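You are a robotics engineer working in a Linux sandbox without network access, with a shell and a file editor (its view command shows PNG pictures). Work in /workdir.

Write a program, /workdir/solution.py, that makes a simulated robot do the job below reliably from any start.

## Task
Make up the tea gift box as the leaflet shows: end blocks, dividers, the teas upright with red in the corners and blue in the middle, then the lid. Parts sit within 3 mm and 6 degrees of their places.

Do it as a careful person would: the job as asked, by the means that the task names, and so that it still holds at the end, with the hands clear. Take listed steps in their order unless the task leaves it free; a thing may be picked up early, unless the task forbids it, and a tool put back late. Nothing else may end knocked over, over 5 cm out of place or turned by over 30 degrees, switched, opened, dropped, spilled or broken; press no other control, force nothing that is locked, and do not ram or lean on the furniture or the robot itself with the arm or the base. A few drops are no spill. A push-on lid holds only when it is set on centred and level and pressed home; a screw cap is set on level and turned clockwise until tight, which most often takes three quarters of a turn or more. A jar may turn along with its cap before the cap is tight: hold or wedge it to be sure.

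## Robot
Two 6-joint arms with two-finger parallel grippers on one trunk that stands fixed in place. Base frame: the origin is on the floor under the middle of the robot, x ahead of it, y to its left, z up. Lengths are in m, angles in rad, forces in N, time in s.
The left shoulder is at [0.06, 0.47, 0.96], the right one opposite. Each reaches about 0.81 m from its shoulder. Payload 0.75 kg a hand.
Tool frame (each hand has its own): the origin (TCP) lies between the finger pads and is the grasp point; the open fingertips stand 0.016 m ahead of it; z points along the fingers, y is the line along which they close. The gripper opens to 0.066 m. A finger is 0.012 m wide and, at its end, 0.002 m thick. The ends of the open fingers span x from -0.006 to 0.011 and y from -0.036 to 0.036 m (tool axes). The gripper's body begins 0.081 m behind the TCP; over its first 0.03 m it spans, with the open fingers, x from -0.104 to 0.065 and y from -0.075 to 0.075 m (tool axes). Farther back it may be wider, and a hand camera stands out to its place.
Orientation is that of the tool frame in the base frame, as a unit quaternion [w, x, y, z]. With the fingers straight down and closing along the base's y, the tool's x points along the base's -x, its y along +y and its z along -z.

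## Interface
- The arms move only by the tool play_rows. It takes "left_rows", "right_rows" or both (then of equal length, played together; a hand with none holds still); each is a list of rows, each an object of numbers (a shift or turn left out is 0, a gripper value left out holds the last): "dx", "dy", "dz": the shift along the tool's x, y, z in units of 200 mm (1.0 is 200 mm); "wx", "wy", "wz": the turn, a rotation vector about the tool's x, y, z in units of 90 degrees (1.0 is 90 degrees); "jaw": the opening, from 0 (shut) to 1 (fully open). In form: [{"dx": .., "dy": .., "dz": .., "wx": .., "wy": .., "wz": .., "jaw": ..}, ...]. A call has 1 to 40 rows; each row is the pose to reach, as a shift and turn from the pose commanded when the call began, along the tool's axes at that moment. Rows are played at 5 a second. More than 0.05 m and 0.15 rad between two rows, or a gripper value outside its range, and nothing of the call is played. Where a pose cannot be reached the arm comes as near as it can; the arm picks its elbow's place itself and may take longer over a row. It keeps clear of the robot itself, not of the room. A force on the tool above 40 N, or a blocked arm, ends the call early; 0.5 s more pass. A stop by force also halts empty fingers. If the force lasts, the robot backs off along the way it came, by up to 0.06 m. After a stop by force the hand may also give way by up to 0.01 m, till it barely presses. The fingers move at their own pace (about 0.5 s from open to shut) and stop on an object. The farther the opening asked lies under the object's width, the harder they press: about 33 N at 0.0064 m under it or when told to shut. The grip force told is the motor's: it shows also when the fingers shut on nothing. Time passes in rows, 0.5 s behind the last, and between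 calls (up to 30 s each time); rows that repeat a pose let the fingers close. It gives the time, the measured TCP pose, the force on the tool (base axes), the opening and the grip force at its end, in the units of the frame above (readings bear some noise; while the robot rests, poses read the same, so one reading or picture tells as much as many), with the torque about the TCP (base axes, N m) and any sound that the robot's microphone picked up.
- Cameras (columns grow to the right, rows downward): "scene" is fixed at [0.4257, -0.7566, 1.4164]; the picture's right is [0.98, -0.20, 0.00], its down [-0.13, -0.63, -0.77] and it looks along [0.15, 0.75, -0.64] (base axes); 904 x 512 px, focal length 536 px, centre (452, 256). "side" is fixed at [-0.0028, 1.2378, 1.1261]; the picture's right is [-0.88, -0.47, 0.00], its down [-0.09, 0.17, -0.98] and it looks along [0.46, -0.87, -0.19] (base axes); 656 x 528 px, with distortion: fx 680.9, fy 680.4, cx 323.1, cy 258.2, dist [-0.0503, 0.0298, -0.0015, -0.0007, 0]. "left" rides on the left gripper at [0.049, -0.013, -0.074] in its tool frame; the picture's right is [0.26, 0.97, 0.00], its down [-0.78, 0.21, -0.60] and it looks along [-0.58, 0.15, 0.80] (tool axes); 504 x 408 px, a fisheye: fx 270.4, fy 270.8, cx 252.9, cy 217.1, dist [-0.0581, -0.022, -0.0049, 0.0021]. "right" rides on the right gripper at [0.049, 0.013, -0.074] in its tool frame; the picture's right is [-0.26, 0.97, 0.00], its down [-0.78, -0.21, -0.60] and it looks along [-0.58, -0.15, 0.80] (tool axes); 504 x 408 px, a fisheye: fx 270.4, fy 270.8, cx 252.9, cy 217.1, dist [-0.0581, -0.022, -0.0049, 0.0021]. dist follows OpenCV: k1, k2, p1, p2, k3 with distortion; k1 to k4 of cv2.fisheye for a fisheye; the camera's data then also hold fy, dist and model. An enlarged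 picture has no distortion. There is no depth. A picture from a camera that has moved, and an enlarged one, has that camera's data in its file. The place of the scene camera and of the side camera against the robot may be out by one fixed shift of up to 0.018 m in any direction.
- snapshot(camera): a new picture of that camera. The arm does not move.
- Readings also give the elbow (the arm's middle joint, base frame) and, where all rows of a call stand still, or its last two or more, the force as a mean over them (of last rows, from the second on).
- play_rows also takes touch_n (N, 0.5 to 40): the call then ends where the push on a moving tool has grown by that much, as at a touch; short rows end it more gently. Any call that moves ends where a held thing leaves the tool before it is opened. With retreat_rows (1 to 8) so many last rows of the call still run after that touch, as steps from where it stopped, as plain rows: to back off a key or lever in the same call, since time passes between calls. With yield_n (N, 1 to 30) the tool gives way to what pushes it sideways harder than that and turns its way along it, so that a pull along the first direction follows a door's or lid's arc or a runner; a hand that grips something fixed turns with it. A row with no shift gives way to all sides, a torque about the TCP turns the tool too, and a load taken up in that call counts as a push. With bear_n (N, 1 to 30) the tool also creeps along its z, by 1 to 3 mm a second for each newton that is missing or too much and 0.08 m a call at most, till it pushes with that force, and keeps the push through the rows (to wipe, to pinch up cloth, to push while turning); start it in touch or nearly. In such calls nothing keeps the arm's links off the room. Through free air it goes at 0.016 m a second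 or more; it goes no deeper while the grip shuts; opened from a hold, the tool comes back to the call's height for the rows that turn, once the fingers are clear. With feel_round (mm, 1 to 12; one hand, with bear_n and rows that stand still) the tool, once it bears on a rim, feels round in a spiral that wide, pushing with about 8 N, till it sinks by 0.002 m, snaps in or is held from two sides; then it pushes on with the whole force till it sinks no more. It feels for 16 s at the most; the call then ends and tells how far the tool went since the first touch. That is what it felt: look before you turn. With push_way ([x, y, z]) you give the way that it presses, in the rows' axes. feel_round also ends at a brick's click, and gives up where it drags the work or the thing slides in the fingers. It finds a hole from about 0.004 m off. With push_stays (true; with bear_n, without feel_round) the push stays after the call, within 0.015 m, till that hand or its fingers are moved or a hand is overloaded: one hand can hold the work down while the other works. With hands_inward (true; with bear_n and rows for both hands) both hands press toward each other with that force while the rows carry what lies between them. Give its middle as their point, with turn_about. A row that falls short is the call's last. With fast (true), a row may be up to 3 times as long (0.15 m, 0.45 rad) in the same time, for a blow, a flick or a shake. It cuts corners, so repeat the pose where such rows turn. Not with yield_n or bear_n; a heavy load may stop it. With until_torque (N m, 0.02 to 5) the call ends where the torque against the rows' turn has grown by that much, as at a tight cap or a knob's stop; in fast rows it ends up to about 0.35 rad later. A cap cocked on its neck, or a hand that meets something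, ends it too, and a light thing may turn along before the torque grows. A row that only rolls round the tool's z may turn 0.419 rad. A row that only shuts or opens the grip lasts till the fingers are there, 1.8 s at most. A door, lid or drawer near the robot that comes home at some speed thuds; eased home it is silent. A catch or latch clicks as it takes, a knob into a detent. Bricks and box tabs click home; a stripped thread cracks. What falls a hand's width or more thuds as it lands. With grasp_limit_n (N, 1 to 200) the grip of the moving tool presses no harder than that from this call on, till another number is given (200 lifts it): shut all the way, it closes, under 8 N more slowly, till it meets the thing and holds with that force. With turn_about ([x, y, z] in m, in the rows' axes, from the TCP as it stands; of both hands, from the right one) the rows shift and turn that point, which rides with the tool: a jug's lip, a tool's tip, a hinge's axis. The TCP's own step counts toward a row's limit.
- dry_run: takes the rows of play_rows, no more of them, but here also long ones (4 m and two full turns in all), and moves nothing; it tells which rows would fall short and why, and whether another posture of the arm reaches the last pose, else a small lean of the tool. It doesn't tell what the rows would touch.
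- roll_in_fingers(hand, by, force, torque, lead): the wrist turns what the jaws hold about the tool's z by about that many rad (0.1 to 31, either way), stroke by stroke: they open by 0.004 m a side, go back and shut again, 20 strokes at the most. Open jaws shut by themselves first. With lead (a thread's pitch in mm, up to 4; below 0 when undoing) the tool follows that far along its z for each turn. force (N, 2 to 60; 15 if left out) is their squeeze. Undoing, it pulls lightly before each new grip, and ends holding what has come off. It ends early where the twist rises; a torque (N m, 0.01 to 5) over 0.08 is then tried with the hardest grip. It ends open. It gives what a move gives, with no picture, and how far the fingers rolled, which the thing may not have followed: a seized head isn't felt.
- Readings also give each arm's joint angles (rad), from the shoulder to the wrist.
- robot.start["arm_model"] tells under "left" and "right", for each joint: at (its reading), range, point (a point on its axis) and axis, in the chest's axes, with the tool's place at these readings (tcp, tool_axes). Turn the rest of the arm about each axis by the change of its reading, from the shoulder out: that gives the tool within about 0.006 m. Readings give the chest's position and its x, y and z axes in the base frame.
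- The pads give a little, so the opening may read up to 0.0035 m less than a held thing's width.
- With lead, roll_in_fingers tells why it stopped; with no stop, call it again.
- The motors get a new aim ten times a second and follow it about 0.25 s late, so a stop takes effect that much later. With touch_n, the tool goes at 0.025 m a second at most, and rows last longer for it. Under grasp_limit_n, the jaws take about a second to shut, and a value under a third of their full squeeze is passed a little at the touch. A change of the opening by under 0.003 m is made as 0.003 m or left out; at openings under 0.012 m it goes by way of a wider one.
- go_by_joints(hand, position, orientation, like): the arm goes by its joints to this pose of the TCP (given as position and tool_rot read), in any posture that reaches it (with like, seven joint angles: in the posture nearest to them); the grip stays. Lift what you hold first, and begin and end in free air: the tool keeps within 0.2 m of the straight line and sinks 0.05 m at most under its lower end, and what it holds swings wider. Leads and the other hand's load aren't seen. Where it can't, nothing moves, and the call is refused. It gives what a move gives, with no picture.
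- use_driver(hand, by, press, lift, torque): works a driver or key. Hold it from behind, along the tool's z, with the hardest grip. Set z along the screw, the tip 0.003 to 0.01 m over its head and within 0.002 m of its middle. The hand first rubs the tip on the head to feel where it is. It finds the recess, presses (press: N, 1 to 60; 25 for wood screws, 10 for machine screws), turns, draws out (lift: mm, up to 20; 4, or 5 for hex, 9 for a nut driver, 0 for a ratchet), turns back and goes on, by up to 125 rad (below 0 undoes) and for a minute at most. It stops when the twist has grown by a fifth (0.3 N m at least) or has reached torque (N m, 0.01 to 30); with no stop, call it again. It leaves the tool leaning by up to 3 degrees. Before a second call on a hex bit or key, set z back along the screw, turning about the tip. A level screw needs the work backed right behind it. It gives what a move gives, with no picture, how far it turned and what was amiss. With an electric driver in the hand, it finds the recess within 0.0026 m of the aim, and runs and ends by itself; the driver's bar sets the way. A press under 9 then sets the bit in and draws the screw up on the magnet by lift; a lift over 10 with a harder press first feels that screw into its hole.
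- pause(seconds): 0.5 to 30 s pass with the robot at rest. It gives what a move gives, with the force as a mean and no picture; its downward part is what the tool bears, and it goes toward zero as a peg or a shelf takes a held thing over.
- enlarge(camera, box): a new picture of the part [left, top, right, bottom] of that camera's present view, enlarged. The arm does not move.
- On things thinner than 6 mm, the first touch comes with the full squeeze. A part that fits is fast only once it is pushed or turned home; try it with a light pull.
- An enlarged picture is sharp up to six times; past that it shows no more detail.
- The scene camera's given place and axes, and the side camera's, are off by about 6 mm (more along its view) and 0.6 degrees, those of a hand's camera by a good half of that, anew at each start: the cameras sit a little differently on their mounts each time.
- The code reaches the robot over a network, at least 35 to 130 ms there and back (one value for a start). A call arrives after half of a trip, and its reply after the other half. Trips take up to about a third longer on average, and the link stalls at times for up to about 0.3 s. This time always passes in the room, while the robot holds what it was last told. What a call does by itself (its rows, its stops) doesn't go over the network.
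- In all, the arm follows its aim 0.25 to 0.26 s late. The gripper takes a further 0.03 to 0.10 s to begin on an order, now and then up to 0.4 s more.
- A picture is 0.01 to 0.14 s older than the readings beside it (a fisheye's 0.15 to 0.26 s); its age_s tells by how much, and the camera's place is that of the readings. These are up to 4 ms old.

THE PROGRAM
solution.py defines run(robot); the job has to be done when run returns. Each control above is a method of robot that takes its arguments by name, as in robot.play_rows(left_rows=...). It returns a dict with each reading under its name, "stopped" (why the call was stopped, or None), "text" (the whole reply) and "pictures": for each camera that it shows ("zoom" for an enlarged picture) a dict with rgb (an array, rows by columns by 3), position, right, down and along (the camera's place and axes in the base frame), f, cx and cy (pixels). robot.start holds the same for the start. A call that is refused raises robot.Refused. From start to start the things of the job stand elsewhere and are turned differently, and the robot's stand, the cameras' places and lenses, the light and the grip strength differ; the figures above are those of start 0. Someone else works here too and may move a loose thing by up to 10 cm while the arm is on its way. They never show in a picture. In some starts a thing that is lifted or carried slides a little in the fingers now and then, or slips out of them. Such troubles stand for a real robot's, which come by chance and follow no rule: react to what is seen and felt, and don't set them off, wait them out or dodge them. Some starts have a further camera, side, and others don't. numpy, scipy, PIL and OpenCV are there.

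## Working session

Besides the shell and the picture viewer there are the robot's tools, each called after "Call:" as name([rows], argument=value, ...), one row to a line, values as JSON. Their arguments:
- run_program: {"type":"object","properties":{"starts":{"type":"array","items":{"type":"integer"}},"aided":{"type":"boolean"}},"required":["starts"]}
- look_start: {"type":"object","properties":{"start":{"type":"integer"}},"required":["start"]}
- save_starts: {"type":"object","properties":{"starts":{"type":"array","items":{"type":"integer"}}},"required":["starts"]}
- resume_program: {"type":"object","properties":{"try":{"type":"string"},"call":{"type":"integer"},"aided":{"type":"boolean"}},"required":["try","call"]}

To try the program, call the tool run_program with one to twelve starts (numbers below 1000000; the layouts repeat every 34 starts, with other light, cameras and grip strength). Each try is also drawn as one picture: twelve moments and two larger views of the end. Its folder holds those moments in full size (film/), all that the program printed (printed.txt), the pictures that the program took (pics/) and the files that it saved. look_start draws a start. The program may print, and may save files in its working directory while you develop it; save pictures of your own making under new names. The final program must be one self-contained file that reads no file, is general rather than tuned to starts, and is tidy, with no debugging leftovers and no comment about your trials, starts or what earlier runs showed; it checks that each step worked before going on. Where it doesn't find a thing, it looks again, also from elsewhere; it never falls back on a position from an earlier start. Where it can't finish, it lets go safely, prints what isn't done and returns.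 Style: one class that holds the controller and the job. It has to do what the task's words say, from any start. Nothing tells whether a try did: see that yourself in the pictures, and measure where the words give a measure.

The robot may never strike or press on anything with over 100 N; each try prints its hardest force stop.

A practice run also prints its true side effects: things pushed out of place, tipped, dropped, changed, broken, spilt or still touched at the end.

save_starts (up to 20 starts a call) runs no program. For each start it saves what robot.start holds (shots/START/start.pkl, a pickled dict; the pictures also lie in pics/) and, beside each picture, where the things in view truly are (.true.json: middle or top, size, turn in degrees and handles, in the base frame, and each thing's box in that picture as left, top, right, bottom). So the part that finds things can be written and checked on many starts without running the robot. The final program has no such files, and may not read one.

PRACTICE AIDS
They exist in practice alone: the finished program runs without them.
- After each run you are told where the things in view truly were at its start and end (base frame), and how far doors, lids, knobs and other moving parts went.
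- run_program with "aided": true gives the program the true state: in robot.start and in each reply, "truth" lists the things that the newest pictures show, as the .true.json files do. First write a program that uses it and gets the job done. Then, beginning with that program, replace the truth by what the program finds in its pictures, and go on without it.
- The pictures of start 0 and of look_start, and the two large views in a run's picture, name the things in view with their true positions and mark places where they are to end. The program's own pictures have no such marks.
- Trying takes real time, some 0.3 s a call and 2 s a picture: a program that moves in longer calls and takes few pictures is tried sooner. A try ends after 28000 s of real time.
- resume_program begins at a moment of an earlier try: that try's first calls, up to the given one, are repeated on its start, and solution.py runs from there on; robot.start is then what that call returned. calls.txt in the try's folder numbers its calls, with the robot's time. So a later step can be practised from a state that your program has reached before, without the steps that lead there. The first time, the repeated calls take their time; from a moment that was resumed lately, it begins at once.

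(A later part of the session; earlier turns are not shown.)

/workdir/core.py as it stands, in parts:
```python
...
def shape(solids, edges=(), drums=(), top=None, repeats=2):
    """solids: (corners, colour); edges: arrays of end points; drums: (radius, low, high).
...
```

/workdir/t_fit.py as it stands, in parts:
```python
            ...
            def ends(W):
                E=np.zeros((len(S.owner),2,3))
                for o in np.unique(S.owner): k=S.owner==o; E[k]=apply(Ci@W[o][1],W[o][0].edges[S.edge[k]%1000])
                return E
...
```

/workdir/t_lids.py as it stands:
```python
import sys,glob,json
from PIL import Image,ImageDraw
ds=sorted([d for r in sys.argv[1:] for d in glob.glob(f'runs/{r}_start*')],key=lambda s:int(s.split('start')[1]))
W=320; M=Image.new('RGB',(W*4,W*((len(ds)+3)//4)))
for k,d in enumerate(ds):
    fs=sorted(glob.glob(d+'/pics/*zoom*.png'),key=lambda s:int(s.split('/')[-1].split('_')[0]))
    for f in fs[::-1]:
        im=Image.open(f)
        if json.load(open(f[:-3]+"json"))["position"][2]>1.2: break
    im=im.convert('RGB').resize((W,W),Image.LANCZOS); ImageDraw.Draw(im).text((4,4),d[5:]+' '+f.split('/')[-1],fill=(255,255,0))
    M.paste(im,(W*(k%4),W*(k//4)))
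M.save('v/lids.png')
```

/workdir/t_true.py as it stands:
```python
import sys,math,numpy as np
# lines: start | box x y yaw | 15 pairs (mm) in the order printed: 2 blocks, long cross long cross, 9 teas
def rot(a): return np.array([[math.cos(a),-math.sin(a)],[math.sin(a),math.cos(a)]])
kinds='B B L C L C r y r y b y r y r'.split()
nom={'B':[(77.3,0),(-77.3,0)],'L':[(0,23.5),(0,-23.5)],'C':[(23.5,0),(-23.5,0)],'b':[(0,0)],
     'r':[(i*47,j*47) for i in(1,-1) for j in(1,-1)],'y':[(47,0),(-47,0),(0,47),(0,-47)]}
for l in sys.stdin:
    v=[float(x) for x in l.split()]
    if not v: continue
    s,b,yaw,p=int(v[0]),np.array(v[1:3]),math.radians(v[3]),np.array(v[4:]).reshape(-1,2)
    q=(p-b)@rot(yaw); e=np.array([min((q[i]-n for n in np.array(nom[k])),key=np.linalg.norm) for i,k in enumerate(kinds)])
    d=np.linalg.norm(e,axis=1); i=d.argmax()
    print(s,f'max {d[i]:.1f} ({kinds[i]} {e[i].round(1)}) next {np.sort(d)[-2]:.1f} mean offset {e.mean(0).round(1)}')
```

Call:
run_program(starts=[202,203,204,205,206,207,208,209,210,211])

```text
start 202: the program ran to its end; ended at 1039 s after 1066 calls; force stops 0; side effects: none; picture: runs/055_start202/film.png
truly, at the start (base frame, m): tea gift box middle [0.561, -0.027, 0.76], turned 151.0 degrees; grooved end block middle [0.647, -0.163, 0.768], turned -89.0 degrees; grooved end block middle [0.706, -0.295, 0.768], turned 45.0 degrees; long divider middle [0.403, 0.25, 0.768], turned -85.0 degrees; cross divider middle [0.435, 0.253, 0.768], turned -85.0 degrees; long divider middle [0.467, 0.256, 0.768], turned -85.0 degrees; cross divider middle [0.499, 0.259, 0.768], turned -85.0 degrees; little tea carton middle [0.494, -0.386, 0.766], turned 40.0 degrees; tea tube middle [0.385, -0.204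, 0.766], turned 146.0 degrees; little tea carton middle [0.585, -0.258, 0.766], turned -55.0 degrees; tea tube middle [0.593, -0.339, 0.766], turned -168.0 degrees; little tea carton middle [0.578, -0.451, 0.766], turned 161.0 degrees; tea tube middle [0.7, -0.456, 0.766], turned -1.0 degrees; little tea carton middle [0.459, -0.203, 0.766], turned 11.0 degrees; tea tube middle [0.598, -0.533, 0.766], turned -96.0 degrees; little tea carton middle [0.443, -0.295, 0.766], turned -36.0 degrees
truly, at the end (base frame, m): tea gift box middle [0.482, -0.038, 0.76], turned -154.0 degrees; grooved end block middle [0.552, -0.004, 0.772], turned 26.0 degrees; grooved end block middle [0.412, -0.072, 0.772], turned -154.0 degrees; long divider middle [0.492, -0.059, 0.762], turned -154.0 degrees; cross divider middle [0.503, -0.028, 0.762], turned -63.0 degrees; long divider middle [0.471, -0.017, 0.762], turned 26.0 degrees; cross divider middle [0.46, -0.048, 0.762], turned -64.0 degrees; little tea carton middle [0.46, -0.101, 0.77], turned 27.0 degrees; tea tube middle [0.439, -0.059, 0.77], turned 133.0 degrees; little tea carton middle [0.545, -0.059, 0.77], turned -64.0 degrees; tea tube middle [0.503, -0.081, 0.77], turned -112.0 degrees; little tea carton middle [0.482, -0.038, 0.77], turned -154.0 degrees; tea tube middle [0.461, 0.003, 0.77], turned 81.0 degrees; little tea carton middle [0.42, -0.016, 0.77], turned 27.0 degrees; tea tube middle [0.524, -0.018, 0.77], turned -32.0 degrees; little tea carton middle [0.504, 0.024, 0.77], turned 117.0 degrees
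Setback: stopped in row 4 (right hand): the held thing left the tool; the commanded pose is now the measured one
The gift box is made up.

start 203: the program ran to its end; ended at 1173 s after 1229 calls; force stops 0; side effects: none; picture: runs/055_start203/film.png
truly, at the start (base frame, m): tea gift box middle [0.549, 0.052, 0.76], turned 97.0 degrees; grooved end block middle [0.639, -0.08, 0.768], turned 88.0 degrees; grooved end block middle [0.603, -0.16, 0.768], turned 72.0 degrees; long divider middle [0.303, 0.332, 0.768], turned -93.0 degrees; cross divider middle [0.335, 0.33, 0.768], turned -93.0 degrees; long divider middle [0.367, 0.328, 0.768], turned -93.0 degrees; cross divider middle [0.399, 0.326, 0.768], turned -93.0 degrees; little tea carton middle [0.321, -0.35, 0.766], turned -180.0 degrees; tea tube middle [0.313, -0.022, 0.766], turned 48.0 degrees; little tea carton middle [0.318, -0.16, 0.766], turned 92.0 degrees; tea tube middle [0.426, -0.072, 0.766], turned -173.0 degrees; little tea carton middle [0.549, -0.419, 0.766], turned 37.0 degrees; tea tube middle [0.725, -0.239, 0.766], turned -115.0 degrees; little tea carton middle [0.446, -0.394, 0.766], turned 139.0 degrees; tea tube middle [0.39, -0.286, 0.766], turned 25.0 degrees; little tea carton middle [0.653, -0.298, 0.766], turned -65.0 degrees
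truly, at the end (base frame, m): tea gift box middle [0.388, -0.02, 0.76], turned -95.0 degrees; grooved end block middle [0.395, 0.056, 0.772], turned 86.0 degrees; grooved end block middle [0.381, -0.097, 0.772], turned -95.0 degrees; long divider middle [0.412, -0.023, 0.762], turned -96.0 degrees; cross divider middle [0.39, 0.003, 0.762], turned 175.0 degrees; long divider middle [0.365, -0.018, 0.762], turned -95.0 degrees; cross divider middle [0.386, -0.044, 0.762], turned 175.0 degrees; little tea carton middle [0.431, -0.071, 0.77], turned -94.0 degrees; tea tube middle [0.437, -0.024, 0.77], turned -1.0 degrees; little tea carton middle [0.345, 0.029, 0.77], turned 85.0 degrees; tea tube middle [0.384, -0.066, 0.77], turned -122.0 degrees; little tea carton middle [0.387, -0.02, 0.77], turned 85.0 degrees; tea tube middle [0.392, 0.027, 0.77], turned -66.0 degrees; little tea carton middle [0.337, -0.063, 0.77], turned 175.0 degrees; tea tube middle [0.342, -0.016, 0.77], turned 28.0 degrees; little tea carton middle [0.441, 0.024, 0.77], turned -5.0 degrees
The gift box is made up.

start 204: the program ran to its end; ended at 1210 s after 1111 calls; force stops 0; side effects: none; picture: runs/055_start204/film.png
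truly, at the start (base frame, m): tea gift box middle [0.53, 0.131, 0.76], turned -30.0 degrees; grooved end block middle [0.699, 0.091, 0.768], turned 22.0 degrees; grooved end block middle [0.699, -0.129, 0.768], turned -76.0 degrees; long divider middle [0.407, 0.381, 0.768], turned -99.0 degrees; cross divider middle [0.438, 0.376, 0.768], turned -99.0 degrees; long divider middle [0.47, 0.371, 0.768], turned -99.0 degrees; cross divider middle [0.501, 0.366, 0.768], turned -99.0 degrees; little tea carton middle [0.416, -0.374, 0.766], turned -68.0 degrees; tea tube middle [0.593, -0.057, 0.766], turned 158.0 degrees; little tea carton middle [0.705, -0.269, 0.766], turned 84.0 degrees; tea tube middle [0.491, -0.063, 0.766], turned -93.0 degrees; little tea carton middle [0.612, -0.373, 0.766], turned -101.0 degrees; tea tube middle [0.575, -0.28, 0.766], turned 64.0 degrees; little tea carton middle [0.426, -0.125, 0.766], turned 89.0 degrees; tea tube middle [0.432, -0.284, 0.766], turned 129.0 degrees; little tea carton middle [0.582, -0.137, 0.766], turned -157.0 degrees
truly, at the end (base frame, m): tea gift box middle [0.49, 0.006, 0.76], turned -117.0 degrees; grooved end block middle [0.526, 0.074, 0.772], turned 63.0 degrees; grooved end block middle [0.455, -0.063, 0.772], turned -117.0 degrees; long divider middle [0.511, -0.005, 0.762], turned -117.0 degrees; cross divider middle [0.479, -0.015, 0.762], turned -28.0 degrees; long divider middle [0.47, 0.016, 0.762], turned -117.0 degrees; cross divider middle [0.501, 0.027, 0.762], turned -28.0 degrees; little tea carton middle [0.51, -0.059, 0.77], turned -30.0 degrees; tea tube middle [0.448, 0.027, 0.77], turned 137.0 degrees; little tea carton middle [0.554, 0.026, 0.77], turned 153.0 degrees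; tea tube middle [0.533, -0.017, 0.77], turned -105.0 degrees; little tea carton middle [0.491, 0.005, 0.77], turned -30.0 degrees; tea tube middle [0.468, -0.037, 0.77], turned 98.0 degrees; little tea carton middle [0.428, -0.013, 0.77], turned 152.0 degrees; tea tube middle [0.511, 0.047, 0.77], turned -98.0 degrees; little tea carton middle [0.471, 0.069, 0.77], turned -117.0 degrees
Setback: the box has moved
The gift box is made up.

start 205: the program ran to its end; ended at 1061 s after 1054 calls; force stops 0; side effects: none; picture: runs/055_start205/film.png
truly, at the start (base frame, m): tea gift box middle [0.503, 0.043, 0.76], turned 119.0 degrees; grooved end block middle [0.538, -0.121, 0.768], turned -81.0 degrees; grooved end block middle [0.564, -0.184, 0.768], turned -98.0 degrees; long divider middle [0.321, 0.311, 0.768], turned -73.0 degrees; cross divider middle [0.352, 0.321, 0.768], turned -73.0 degrees; long divider middle [0.382, 0.33, 0.768], turned -73.0 degrees; cross divider middle [0.413, 0.339, 0.768], turned -73.0 degrees; little tea carton middle [0.513, -0.252, 0.766], turned -113.0 degrees; tea tube middle [0.367, -0.333, 0.766], turned 167.0 degrees; little tea carton middle [0.506, -0.327, 0.766], turned -176.0 degrees; tea tube middle [0.339, -0.199, 0.766], turned 131.0 degrees; little tea carton middle [0.332, -0.473, 0.766], turned 179.0 degrees; tea tube middle [0.357, -0.112, 0.766], turned -155.0 degrees; little tea carton middle [0.351, 0.12, 0.766], turned -176.0 degrees; tea tube middle [0.599, -0.248, 0.766], turned -46.0 degrees; little tea carton middle [0.29, 0.027, 0.766], turned -143.0 degrees
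truly, at the end (base frame, m): tea gift box middle [0.432, -0.002, 0.76], turned -138.0 degrees; grooved end block middle [0.49, 0.05, 0.772], turned 42.0 degrees; grooved end block middle [0.374, -0.054, 0.772], turned -138.0 degrees; long divider middle [0.416, 0.015, 0.762], turned -138.0 degrees; cross divider middle [0.45, 0.014, 0.762], turned -47.0 degrees; long divider middle [0.448, -0.019, 0.762], turned -138.0 degrees; cross divider middle [0.415, -0.018, 0.762], turned -48.0 degrees; little tea carton middle [0.366, 0.002, 0.77], turned -138.0 degrees; tea tube middle [0.401, 0.033, 0.77], turned -120.0 degrees; little tea carton middle [0.426, -0.068, 0.77], turned -138.0 degrees; tea tube middle [0.464, -0.037, 0.77], turned -179.0 degrees; little tea carton middle [0.432, -0.002, 0.77], turned -138.0 degrees; tea tube middle [0.396, -0.035, 0.77], turned -171.0 degrees; little tea carton middle [0.437, 0.064, 0.77], turned 132.0 degrees; tea tube middle [0.466, 0.029, 0.77], turned -27.0 degrees; little tea carton middle [0.499, -0.004, 0.77], turned -138.0 degrees
Setback: stopped in row 4 (left hand): the held thing left the tool; the commanded pose is now the measured one
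The gift box is made up.

start 206: the program ran to its end; ended at 1124 s after 1133 calls; force stops 0; side effects: none; picture: runs/055_start206/film.png
truly, at the start (base frame, m): tea gift box middle [0.568, 0.108, 0.76], turned -50.0 degrees; grooved end block middle [0.485, -0.111, 0.768], turned 94.0 degrees; grooved end block middle [0.504, -0.386, 0.768], turned 97.0 degrees; long divider middle [0.351, 0.328, 0.768], turned -78.0 degrees; cross divider middle [0.382, 0.335, 0.768], turned -78.0 degrees; long divider middle [0.413, 0.341, 0.768], turned -78.0 degrees; cross divider middle [0.445, 0.348, 0.768], turned -78.0 degrees; little tea carton middle [0.464, -0.199, 0.766], turned -21.0 degrees; tea tube middle [0.36, -0.012, 0.766], turned 82.0 degrees; little tea carton middle [0.302, -0.213, 0.766], turned 157.0 degrees; tea tube middle [0.324, -0.307, 0.766], turned 84.0 degrees; little tea carton middle [0.766, -0.303, 0.766], turned -47.0 degrees; tea tube middle [0.373, -0.104, 0.766], turned -27.0 degrees; little tea carton middle [0.503, -0.454, 0.766], turned -13.0 degrees; tea tube middle [0.444, -0.309, 0.766], turned -18.0 degrees; little tea carton middle [0.642, -0.327, 0.766], turned -62.0 degrees
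truly, at the end (base frame, m): tea gift box middle [0.382, 0.054, 0.76], turned 151.0 degrees; grooved end block middle [0.449, 0.016, 0.772], turned -29.0 degrees; grooved end block middle [0.314, 0.092, 0.772], turned 151.0 degrees; long divider middle [0.393, 0.074, 0.762], turned -29.0 degrees; cross divider middle [0.361, 0.065, 0.762], turned -119.0 degrees; long divider middle [0.37, 0.034, 0.762], turned -29.0 degrees; cross divider middle [0.402, 0.043, 0.762], turned -120.0 degrees; little tea carton middle [0.444, 0.072, 0.77], turned 60.0 degrees; tea tube middle [0.34, 0.078, 0.77], turned 84.0 degrees; little tea carton middle [0.401, -0.011, 0.77], turned 61.0 degrees; tea tube middle [0.423, 0.032, 0.77], turned 160.0 degrees; little tea carton middle [0.382, 0.054, 0.77], turned -29.0 degrees; tea tube middle [0.359, 0.014, 0.77], turned -4.0 degrees; little tea carton middle [0.316, 0.037, 0.77], turned 151.0 degrees; tea tube middle [0.406, 0.095, 0.77], turned 133.0 degrees; little tea carton middle [0.365, 0.118, 0.77], turned -29.0 degrees
The gift box is made up.

start 207: the program ran to its end; ended at 1147 s after 1125 calls; force stops 0; side effects: none; picture: runs/055_start207/film.png
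truly, at the start (base frame, m): tea gift box middle [0.496, 0.148, 0.76], turned 1.0 degrees; grooved end block middle [0.642, 0.015, 0.768], turned -10.0 degrees; grooved end block middle [0.572, -0.185, 0.768], turned 133.0 degrees; long divider middle [0.387, 0.344, 0.768], turned -94.0 degrees; cross divider middle [0.419, 0.341, 0.768], turned -94.0 degrees; long divider middle [0.451, 0.339, 0.768], turned -94.0 degrees; cross divider middle [0.483, 0.337, 0.768], turned -94.0 degrees; little tea carton middle [0.498, -0.313, 0.766], turned 129.0 degrees; tea tube middle [0.745, -0.338, 0.766], turned 68.0 degrees; little tea carton middle [0.351, -0.356, 0.766], turned 112.0 degrees; tea tube middle [0.515, 0.0, 0.766], turned -156.0 degrees; little tea carton middle [0.617, -0.329, 0.766], turned -168.0 degrees; tea tube middle [0.423, -0.07, 0.766], turned -177.0 degrees; little tea carton middle [0.59, -0.437, 0.766], turned 127.0 degrees; tea tube middle [0.439, -0.21, 0.766], turned 137.0 degrees; little tea carton middle [0.469, -0.48, 0.766], turned 35.0 degrees
truly, at the end (base frame, m): tea gift box middle [0.463, -0.037, 0.76], turned -133.0 degrees; grooved end block middle [0.41, -0.094, 0.772], turned -133.0 degrees; grooved end block middle [0.515, 0.02, 0.772], turned 47.0 degrees; long divider middle [0.48, -0.054, 0.762], turned -133.0 degrees; cross divider middle [0.478, -0.021, 0.762], turned -42.0 degrees; long divider middle [0.445, -0.022, 0.762], turned -133.0 degrees; cross divider middle [0.446, -0.055, 0.762], turned -43.0 degrees; little tea carton middle [0.465, -0.105, 0.77], turned 138.0 degrees; tea tube middle [0.495, -0.004, 0.77], turned 115.0 degrees; little tea carton middle [0.396, -0.041, 0.77], turned 138.0 degrees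; tea tube middle [0.428, -0.006, 0.77], turned 154.0 degrees; little tea carton middle [0.463, -0.038, 0.77], turned -132.0 degrees; tea tube middle [0.497, -0.069, 0.77], turned 112.0 degrees; little tea carton middle [0.46, 0.028, 0.77], turned -133.0 degrees; tea tube middle [0.431, -0.072, 0.77], turned -176.0 degrees; little tea carton middle [0.531, -0.034, 0.77], turned 138.0 degrees
The gift box is made up.

start 208: the program ran to its end; ended at 958 s after 939 calls; force stops 0; side effects: none; picture: runs/055_start208/film.png
truly, at the start (base frame, m): tea gift box middle [0.401, 0.038, 0.76], turned 159.0 degrees; grooved end block middle [0.581, -0.11, 0.768], turned 85.0 degrees; grooved end block middle [0.572, -0.171, 0.768], turned -97.0 degrees; long divider middle [0.295, 0.313, 0.768], turned -91.0 degrees; cross divider middle [0.327, 0.312, 0.768], turned -91.0 degrees; long divider middle [0.359, 0.311, 0.768], turned -91.0 degrees; cross divider middle [0.391, 0.31, 0.768], turned -91.0 degrees; little tea carton middle [0.458, -0.268, 0.766], turned -108.0 degrees; tea tube middle [0.458, -0.162, 0.766], turned 173.0 degrees; little tea carton middle [0.554, -0.29, 0.766], turned 110.0 degrees; tea tube middle [0.398, -0.373, 0.766], turned -111.0 degrees; little tea carton middle [0.505, -0.372, 0.766], turned 97.0 degrees; tea tube middle [0.575, -0.383, 0.766], turned -93.0 degrees; little tea carton middle [0.372, -0.126, 0.766], turned 38.0 degrees; tea tube middle [0.647, -0.336, 0.766], turned -80.0 degrees; little tea carton middle [0.336, -0.458, 0.766], turned -162.0 degrees
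truly, at the end (base frame, m): tea gift box middle [0.401, -0.006, 0.76], turned 156.0 degrees; grooved end block middle [0.33, 0.024, 0.772], turned 156.0 degrees; grooved end block middle [0.472, -0.038, 0.772], turned -24.0 degrees; long divider middle [0.41, 0.015, 0.762], turned -24.0 degrees; cross divider middle [0.422, -0.016, 0.762], turned -114.0 degrees; long divider middle [0.391, -0.028, 0.762], turned -24.0 degrees; cross divider middle [0.379, 0.003, 0.762], turned -114.0 degrees; little tea carton middle [0.465, 0.018, 0.77], turned -114.0 degrees; tea tube middle [0.42, 0.036, 0.77], turned 179.0 degrees; little tea carton middle [0.378, 0.055, 0.77], turned 156.0 degrees; tea tube middle [0.383, -0.05, 0.77], turned -69.0 degrees; little tea carton middle [0.402, -0.006, 0.77], turned 156.0 degrees; tea tube middle [0.358, 0.013, 0.77], turned -108.0 degrees; little tea carton middle [0.425, -0.069, 0.77], turned -23.0 degrees; tea tube middle [0.445, -0.025, 0.77], turned -95.0 degrees; little tea carton middle [0.339, -0.031, 0.77], turned 155.0 degrees
The gift box is made up.

start 209: the program ran to its end; ended at 1153 s after 1110 calls; force stops 0; side effects: none; picture: runs/055_start209/film.png
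truly, at the start (base frame, m): tea gift box middle [0.585, 0.132, 0.76], turned 84.0 degrees; grooved end block middle [0.388, 0.093, 0.768], turned -3.0 degrees; grooved end block middle [0.65, -0.119, 0.768], turned -10.0 degrees; long divider middle [0.341, 0.303, 0.768], turned -92.0 degrees; cross divider middle [0.373, 0.302, 0.768], turned -92.0 degrees; long divider middle [0.405, 0.301, 0.768], turned -92.0 degrees; cross divider middle [0.437, 0.3, 0.768], turned -92.0 degrees; little tea carton middle [0.56, -0.155, 0.766], turned 26.0 degrees; tea tube middle [0.373, -0.132, 0.766], turned -11.0 degrees; little tea carton middle [0.42, -0.325, 0.766], turned 109.0 degrees; tea tube middle [0.426, -0.044, 0.766], turned -81.0 degrees; little tea carton middle [0.694, -0.346, 0.766], turned -37.0 degrees; tea tube middle [0.652, -0.266, 0.766], turned -95.0 degrees; little tea carton middle [0.417, -0.221, 0.766], turned -67.0 degrees; tea tube middle [0.524, -0.257, 0.766], turned 90.0 degrees; little tea carton middle [0.346, -0.044, 0.766], turned -7.0 degrees
truly, at the end (base frame, m): tea gift box middle [0.414, 0.083, 0.76], turned 176.0 degrees; grooved end block middle [0.337, 0.088, 0.772], turned 176.0 degrees; grooved end block middle [0.491, 0.078, 0.772], turned -4.0 degrees; long divider middle [0.412, 0.06, 0.762], turned -4.0 degrees; cross divider middle [0.39, 0.085, 0.762], turned -93.0 degrees; long divider middle [0.415, 0.106, 0.762], turned -4.0 degrees; cross divider middle [0.437, 0.081, 0.762], turned -94.0 degrees; little tea carton middle [0.463, 0.127, 0.77], turned 85.0 degrees; tea tube middle [0.416, 0.13, 0.77], turned 0.0 degrees; little tea carton middle [0.364, 0.04, 0.77], turned 86.0 degrees; tea tube middle [0.368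, 0.087, 0.77], turned -100.0 degrees; little tea carton middle [0.414, 0.082, 0.77], turned -4.0 degrees; tea tube middle [0.46, 0.079, 0.77], turned -77.0 degrees; little tea carton middle [0.458, 0.034, 0.77], turned 86.0 degrees; tea tube middle [0.411, 0.036, 0.77], turned 117.0 degrees; little tea carton middle [0.369, 0.133, 0.77], turned 86.0 degrees
The gift box is made up.

start 210: the program ran to its end; ended at 1066 s after 1169 calls; force stops 0; side effects: none; picture: runs/055_start210/film.png
truly, at the start (base frame, m): tea gift box middle [0.498, -0.017, 0.76], turned 87.0 degrees; grooved end block middle [0.577, -0.227, 0.768], turned 107.0 degrees; grooved end block middle [0.646, -0.42, 0.768], turned -111.0 degrees; long divider middle [0.31, 0.214, 0.768], turned -81.0 degrees; cross divider middle [0.342, 0.219, 0.768], turned -81.0 degrees; long divider middle [0.374, 0.225, 0.768], turned -81.0 degrees; cross divider middle [0.405, 0.23, 0.768], turned -81.0 degrees; little tea carton middle [0.367, -0.303, 0.766], turned -108.0 degrees; tea tube middle [0.316, -0.227, 0.766], turned -57.0 degrees; little tea carton middle [0.51, -0.38, 0.766], turned 112.0 degrees; tea tube middle [0.345, -0.522, 0.766], turned -27.0 degrees; little tea carton middle [0.383, -0.437, 0.766], turned 27.0 degrees; tea tube middle [0.289, -0.38, 0.766], turned -72.0 degrees; little tea carton middle [0.363, -0.032, 0.766], turned -112.0 degrees; tea tube middle [0.42, -0.194, 0.766], turned 87.0 degrees; little tea carton middle [0.604, -0.541, 0.766], turned -115.0 degrees
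truly, at the end (base frame, m): tea gift box middle [0.373, 0.021, 0.76], turned -56.0 degrees; grooved end block middle [0.329, 0.085, 0.772], turned 124.0 degrees; grooved end block middle [0.415, -0.043, 0.772], turned -56.0 degrees; long divider middle [0.353, 0.007, 0.762], turned -56.0 degrees; cross divider middle [0.36, 0.039, 0.762], turned 34.0 degrees; long divider middle [0.392, 0.033, 0.762], turned -56.0 degrees; cross divider middle [0.386, 0.0, 0.762], turned -145.0 degrees; little tea carton middle [0.384, 0.088, 0.77], turned -56.0 degrees; tea tube middle [0.346, 0.059, 0.77], turned -23.0 degrees; little tea carton middle [0.362, -0.045, 0.77], turned -145.0 degrees; tea tube middle [0.399, -0.018, 0.77], turned 82.0 degrees; little tea carton middle [0.373, 0.02, 0.77], turned 36.0 degrees; tea tube middle [0.412, 0.047, 0.77], turned 75.0 degrees; little tea carton middle [0.438, 0.01, 0.77], turned -55.0 degrees; tea tube middle [0.335, -0.007, 0.77], turned 91.0 degrees; little tea carton middle [0.309, 0.032, 0.77], turned 35.0 degrees
Setback: the blue does not go in
The gift box is made up.

start 211: the program ran to its end; ended at 1023 s after 1008 calls; force stops 0; side effects: none; picture: runs/055_start211/film.png
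truly, at the start (base frame, m): tea gift box middle [0.429, -0.055, 0.76], turned -98.0 degrees; grooved end block middle [0.574, -0.189, 0.768], turned -83.0 degrees; grooved end block middle [0.463, -0.274, 0.768], turned -103.0 degrees; long divider middle [0.306, 0.206, 0.768], turned -98.0 degrees; cross divider middle [0.337, 0.202, 0.768], turned -98.0 degrees; long divider middle [0.369, 0.197, 0.768], turned -98.0 degrees; cross divider middle [0.401, 0.193, 0.768], turned -98.0 degrees; little tea carton middle [0.323, -0.397, 0.766], turned 7.0 degrees; tea tube middle [0.47, -0.344, 0.766], turned -61.0 degrees; little tea carton middle [0.627, -0.385, 0.766], turned -24.0 degrees; tea tube middle [0.511, -0.495, 0.766], turned 42.0 degrees; little tea carton middle [0.633, -0.482, 0.766], turned 149.0 degrees; tea tube middle [0.609, -0.102, 0.766], turned 57.0 degrees; little tea carton middle [0.411, -0.465, 0.766], turned 8.0 degrees; tea tube middle [0.303, -0.485, 0.766], turned 121.0 degrees; little tea carton middle [0.319, -0.253, 0.766], turned -93.0 degrees
truly, at the end (base frame, m): tea gift box middle [0.413, -0.016, 0.76], turned 161.0 degrees; grooved end block middle [0.486, -0.04, 0.772], turned -19.0 degrees; grooved end block middle [0.34, 0.009, 0.772], turned 161.0 degrees; long divider middle [0.406, -0.037, 0.762], turned -19.0 degrees; cross divider middle [0.436, -0.023, 0.762], turned -109.0 degrees; long divider middle [0.421, 0.007, 0.762], turned -19.0 degrees; cross divider middle [0.391, -0.008, 0.762], turned -108.0 degrees; little tea carton middle [0.352, -0.044, 0.77], turned -19.0 degrees; tea tube middle [0.397, -0.061, 0.77], turned -12.0 degrees; little tea carton middle [0.383, 0.044, 0.77], turned 72.0 degrees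; tea tube middle [0.457, -0.031, 0.77], turned 52.0 degrees; little tea carton middle [0.412, -0.016, 0.77], turned -109.0 degrees; tea tube middle [0.428, 0.028, 0.77], turned 76.0 degrees; little tea carton middle [0.443, -0.074, 0.77], turned -21.0 degrees; tea tube middle [0.367, -0.001, 0.77], turned 132.0 degrees; little tea carton middle [0.472, 0.015, 0.77], turned 161.0 degrees
Setback: the red does not go in
The gift box is made up.
```

```bash
cd /workdir; cmp solution.py old/solution_055.py && echo same
cat > true055.txt <<'E'
202 482 -38 -154 552 -4 412 -72 492 -59 503 -28 471 -17 460 -48 460 -101 439 -59 545 -59 503 -81 482 -38 461 3 420 -16 524 -18 504 24
203 388 -20 -95 395 56 381 -97 412 -23 390 3 365 -18 386 -44 431 -71 437 -24 345 29 384 -66 387 -20 392 27 337 -63 342 -16 441 24
204 490 6 -117 526 74 455 -63 511 -5 479 -15 470 16 501 27 510 -59 448 27 554 26 533 -17 491 5 468 -37 428 -13 511 47 471 69
205 432 -2 -138 490 50 374 -54 416 15 450 14 448 -19 415 -18 366 2 401 33 426 -68 464 -37 432 -2 396 -35 437 64 466 29 499 -4
206 382 54 151 449 16 314 92 393 74 361 65 370 34 402 43 444 72 340 78 401 -11 423 32 382 54 359 14 316 37 406 95 365 118
207 463 -37 -133 410 -94 515 20 480 -54 478 -21 445 -22 446 -55 465 -105 495 -4 396 -41 428 -6 463 -38 497 -69 460 28 431 -72 531 -34
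208 401 -6 156 330 24 472 -38 410 15 422 -16 391 -28 379 3 465 18 420 36 378 55 383 -50 402 -6 358 13 425 -69 445 -25 339 -31
209 414 83 176 337 88 491 78 412 60 390 85 415 106 437 81 463 127 416 130 364 40 368 87 414 82 460 79 458 34 411 36 369 133
210 373 21 -56 329 85 415 -43 353 7 360 39 392 33 386 0 384 88 346 59 362 -45 399 -18 373 20 412 47 438 10 335 -7 309 32
211 413 -16 161 486 -40 340 9 406 -37 436 -23 421 7 391 -8 352 -44 397 -61 383 44 457 -31 412 -16 428 28 443 -74 367 -1 472 15
E
python t_true.py < true055.txt; python t_lids.py 055; grep -n "#" solution.py | grep -i "start\|trial\|run \|earlier" | head
```

```text
same
202 max 1.3 (y [0.9 0.9]) next 0.9 mean offset [0.2 0.1]
203 max 2.4 (r [-1.5  2. ]) next 2.2 mean offset [0.2 0.3]
204 max 2.0 (y [1.  1.8]) next 2.0 mean offset [0.3 0.6]
205 max 2.5 (r [ 1.6 -2. ]) next 1.9 mean offset [0. 0.]
206 max 2.5 (r [ 2.5 -0.1]) next 1.9 mean offset [ 0.4 -0. ]
207 max 1.8 (r [1.6 0.7]) next 1.7 mean offset [0.8 0.3]
208 max 2.0 (r [-1.7 -1. ]) next 1.5 mean offset [-0.5  0.4]
209 max 1.4 (r [1.4 0.3]) next 1.3 mean offset [ 0.3 -0. ]
210 max 2.4 (r [-2.4 -0.4]) next 2.1 mean offset [ 0.4 -0.4]
211 max 2.0 (r [ 1.3 -1.5]) next 1.9 mean offset [ 0.4 -0.4]
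```

View /workdir/v/lids.png

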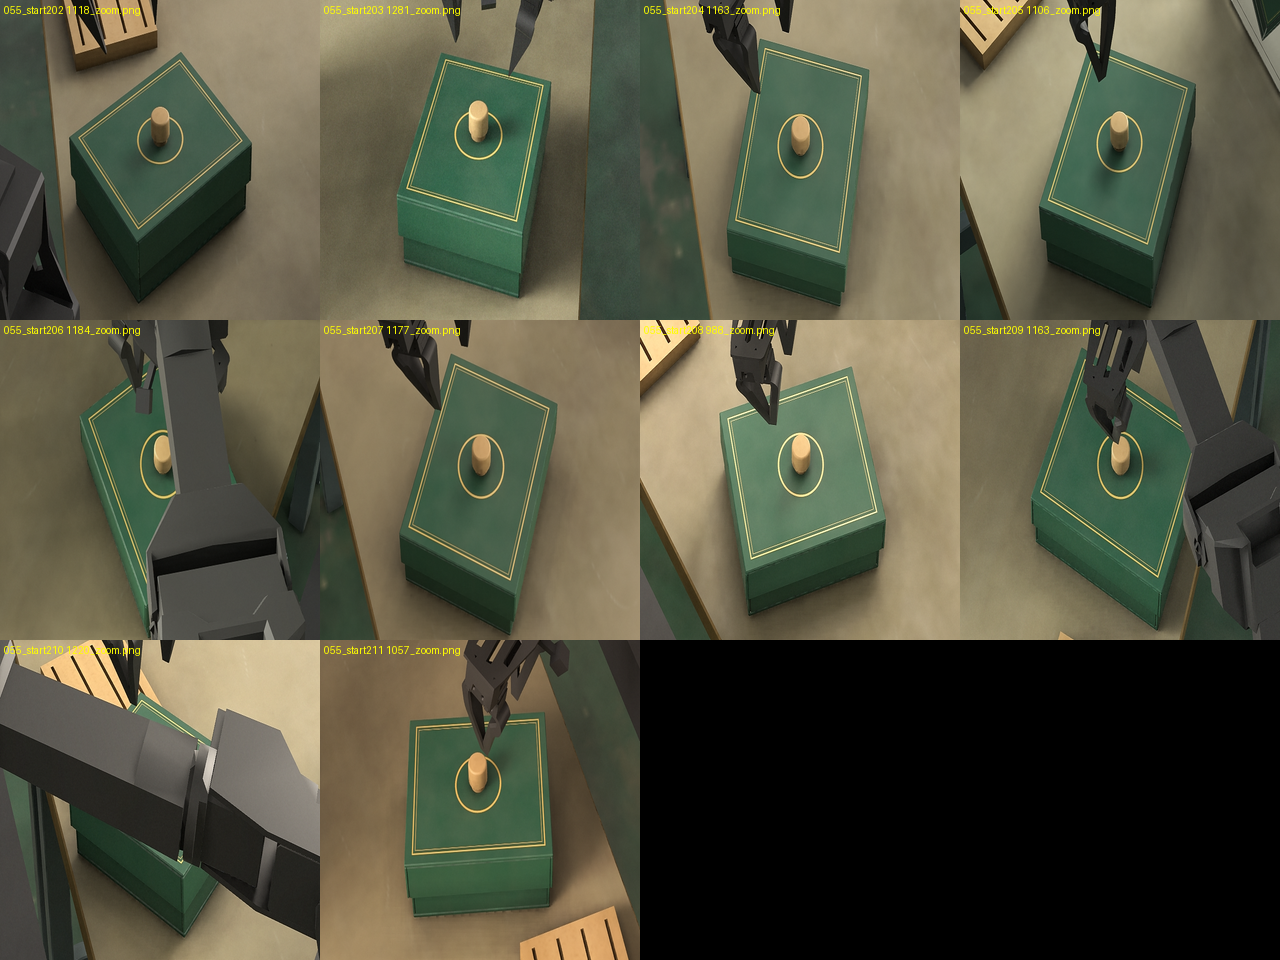

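```bash
cd /workdir; ls runs/055_start206/film | tail -4; python - <<'E'
import cv2,glob,numpy as np
ims=[]
for s in (206,210):
    im=cv2.imread(f'runs/055_start{s}/film.png'); h=im.shape[0]
    im=im[int(h*0.55):]; ims.append(cv2.resize(im,None,fx=1500/im.shape[1],fy=1500/im.shape[1]))
cv2.imwrite('v/ends.png',np.vstack(ims))
E
```

```text
08_685s.png
09_894s.png
10_993s.png
11_1124s.png
```

View /workdir/v/ends.png

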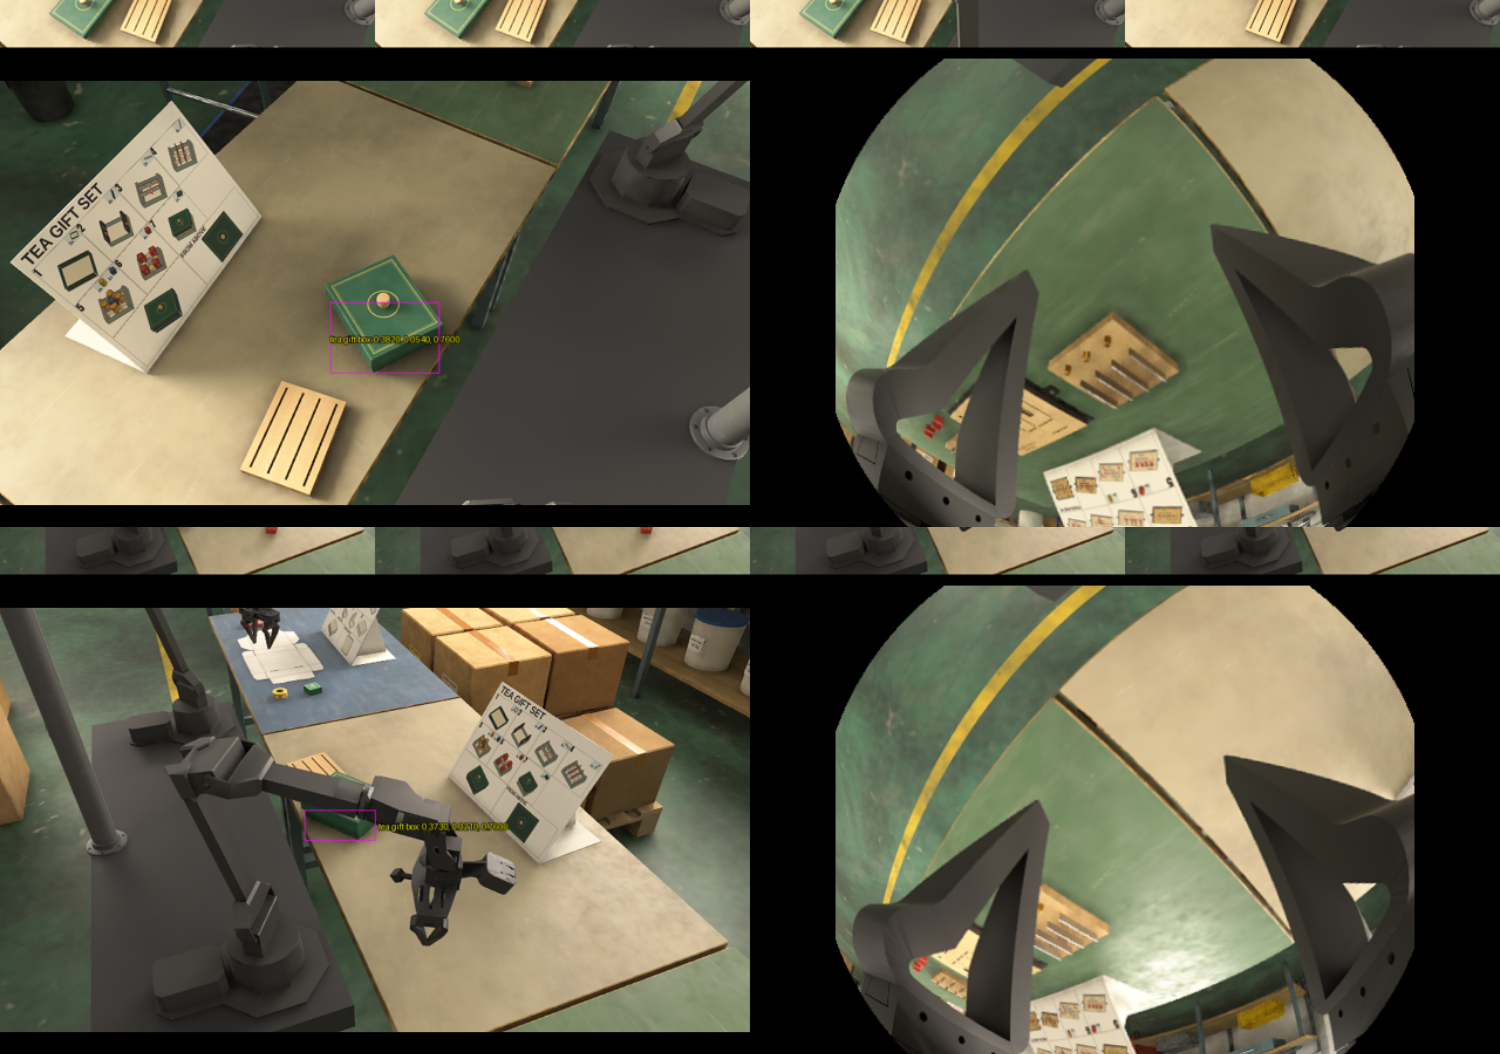

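```bash
cd /workdir; python - <<'E'
import cv2,glob,numpy as np
fs=sorted(glob.glob('runs/055_start210/pics/*zoom.png'),key=lambda f:int(f.split('/')[-1].split('_')[0]))[-4:]
print(fs)
cv2.imwrite('v/ends.png',np.hstack([cv2.resize(i,None,fx=400/i.shape[0],fy=400/i.shape[0]) for i in map(cv2.imread,fs)]))
E
```

```text
['runs/055_start210/pics/1214_zoom.png', 'runs/055_start210/pics/1215_zoom.png', 'runs/055_start210/pics/1220_zoom.png', 'runs/055_start210/pics/1221_zoom.png']
```

View /workdir/v/ends.png

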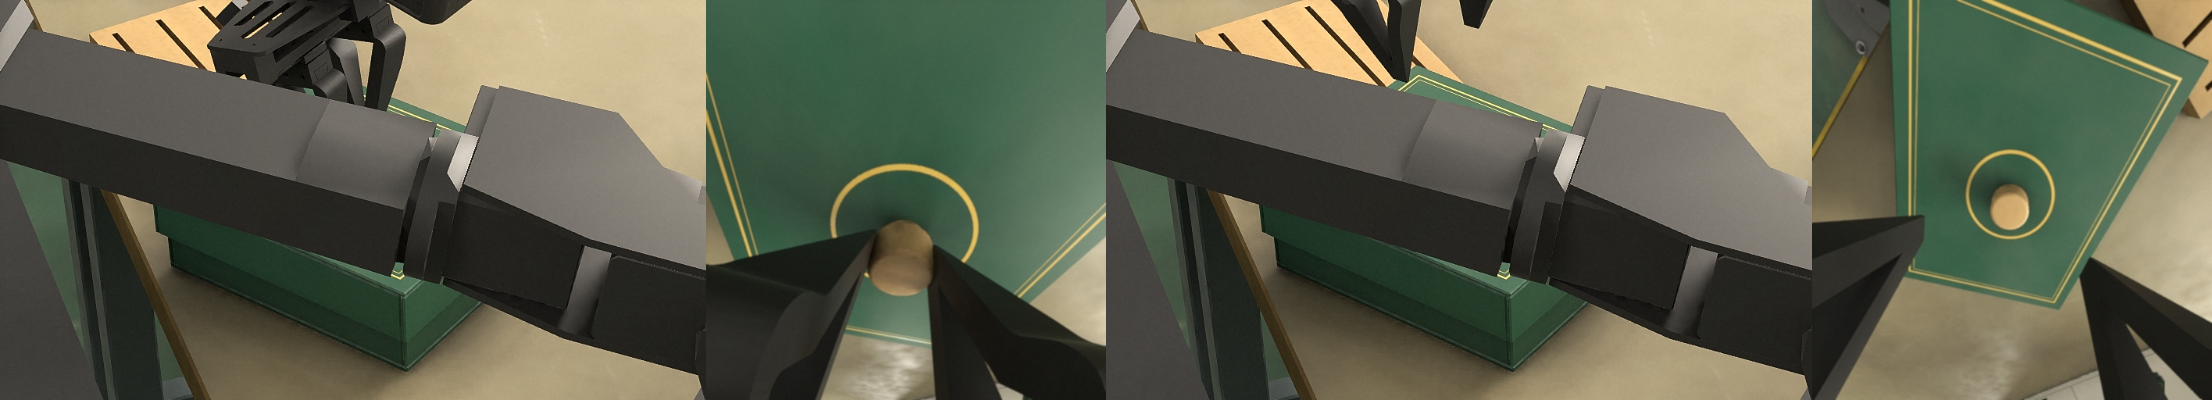

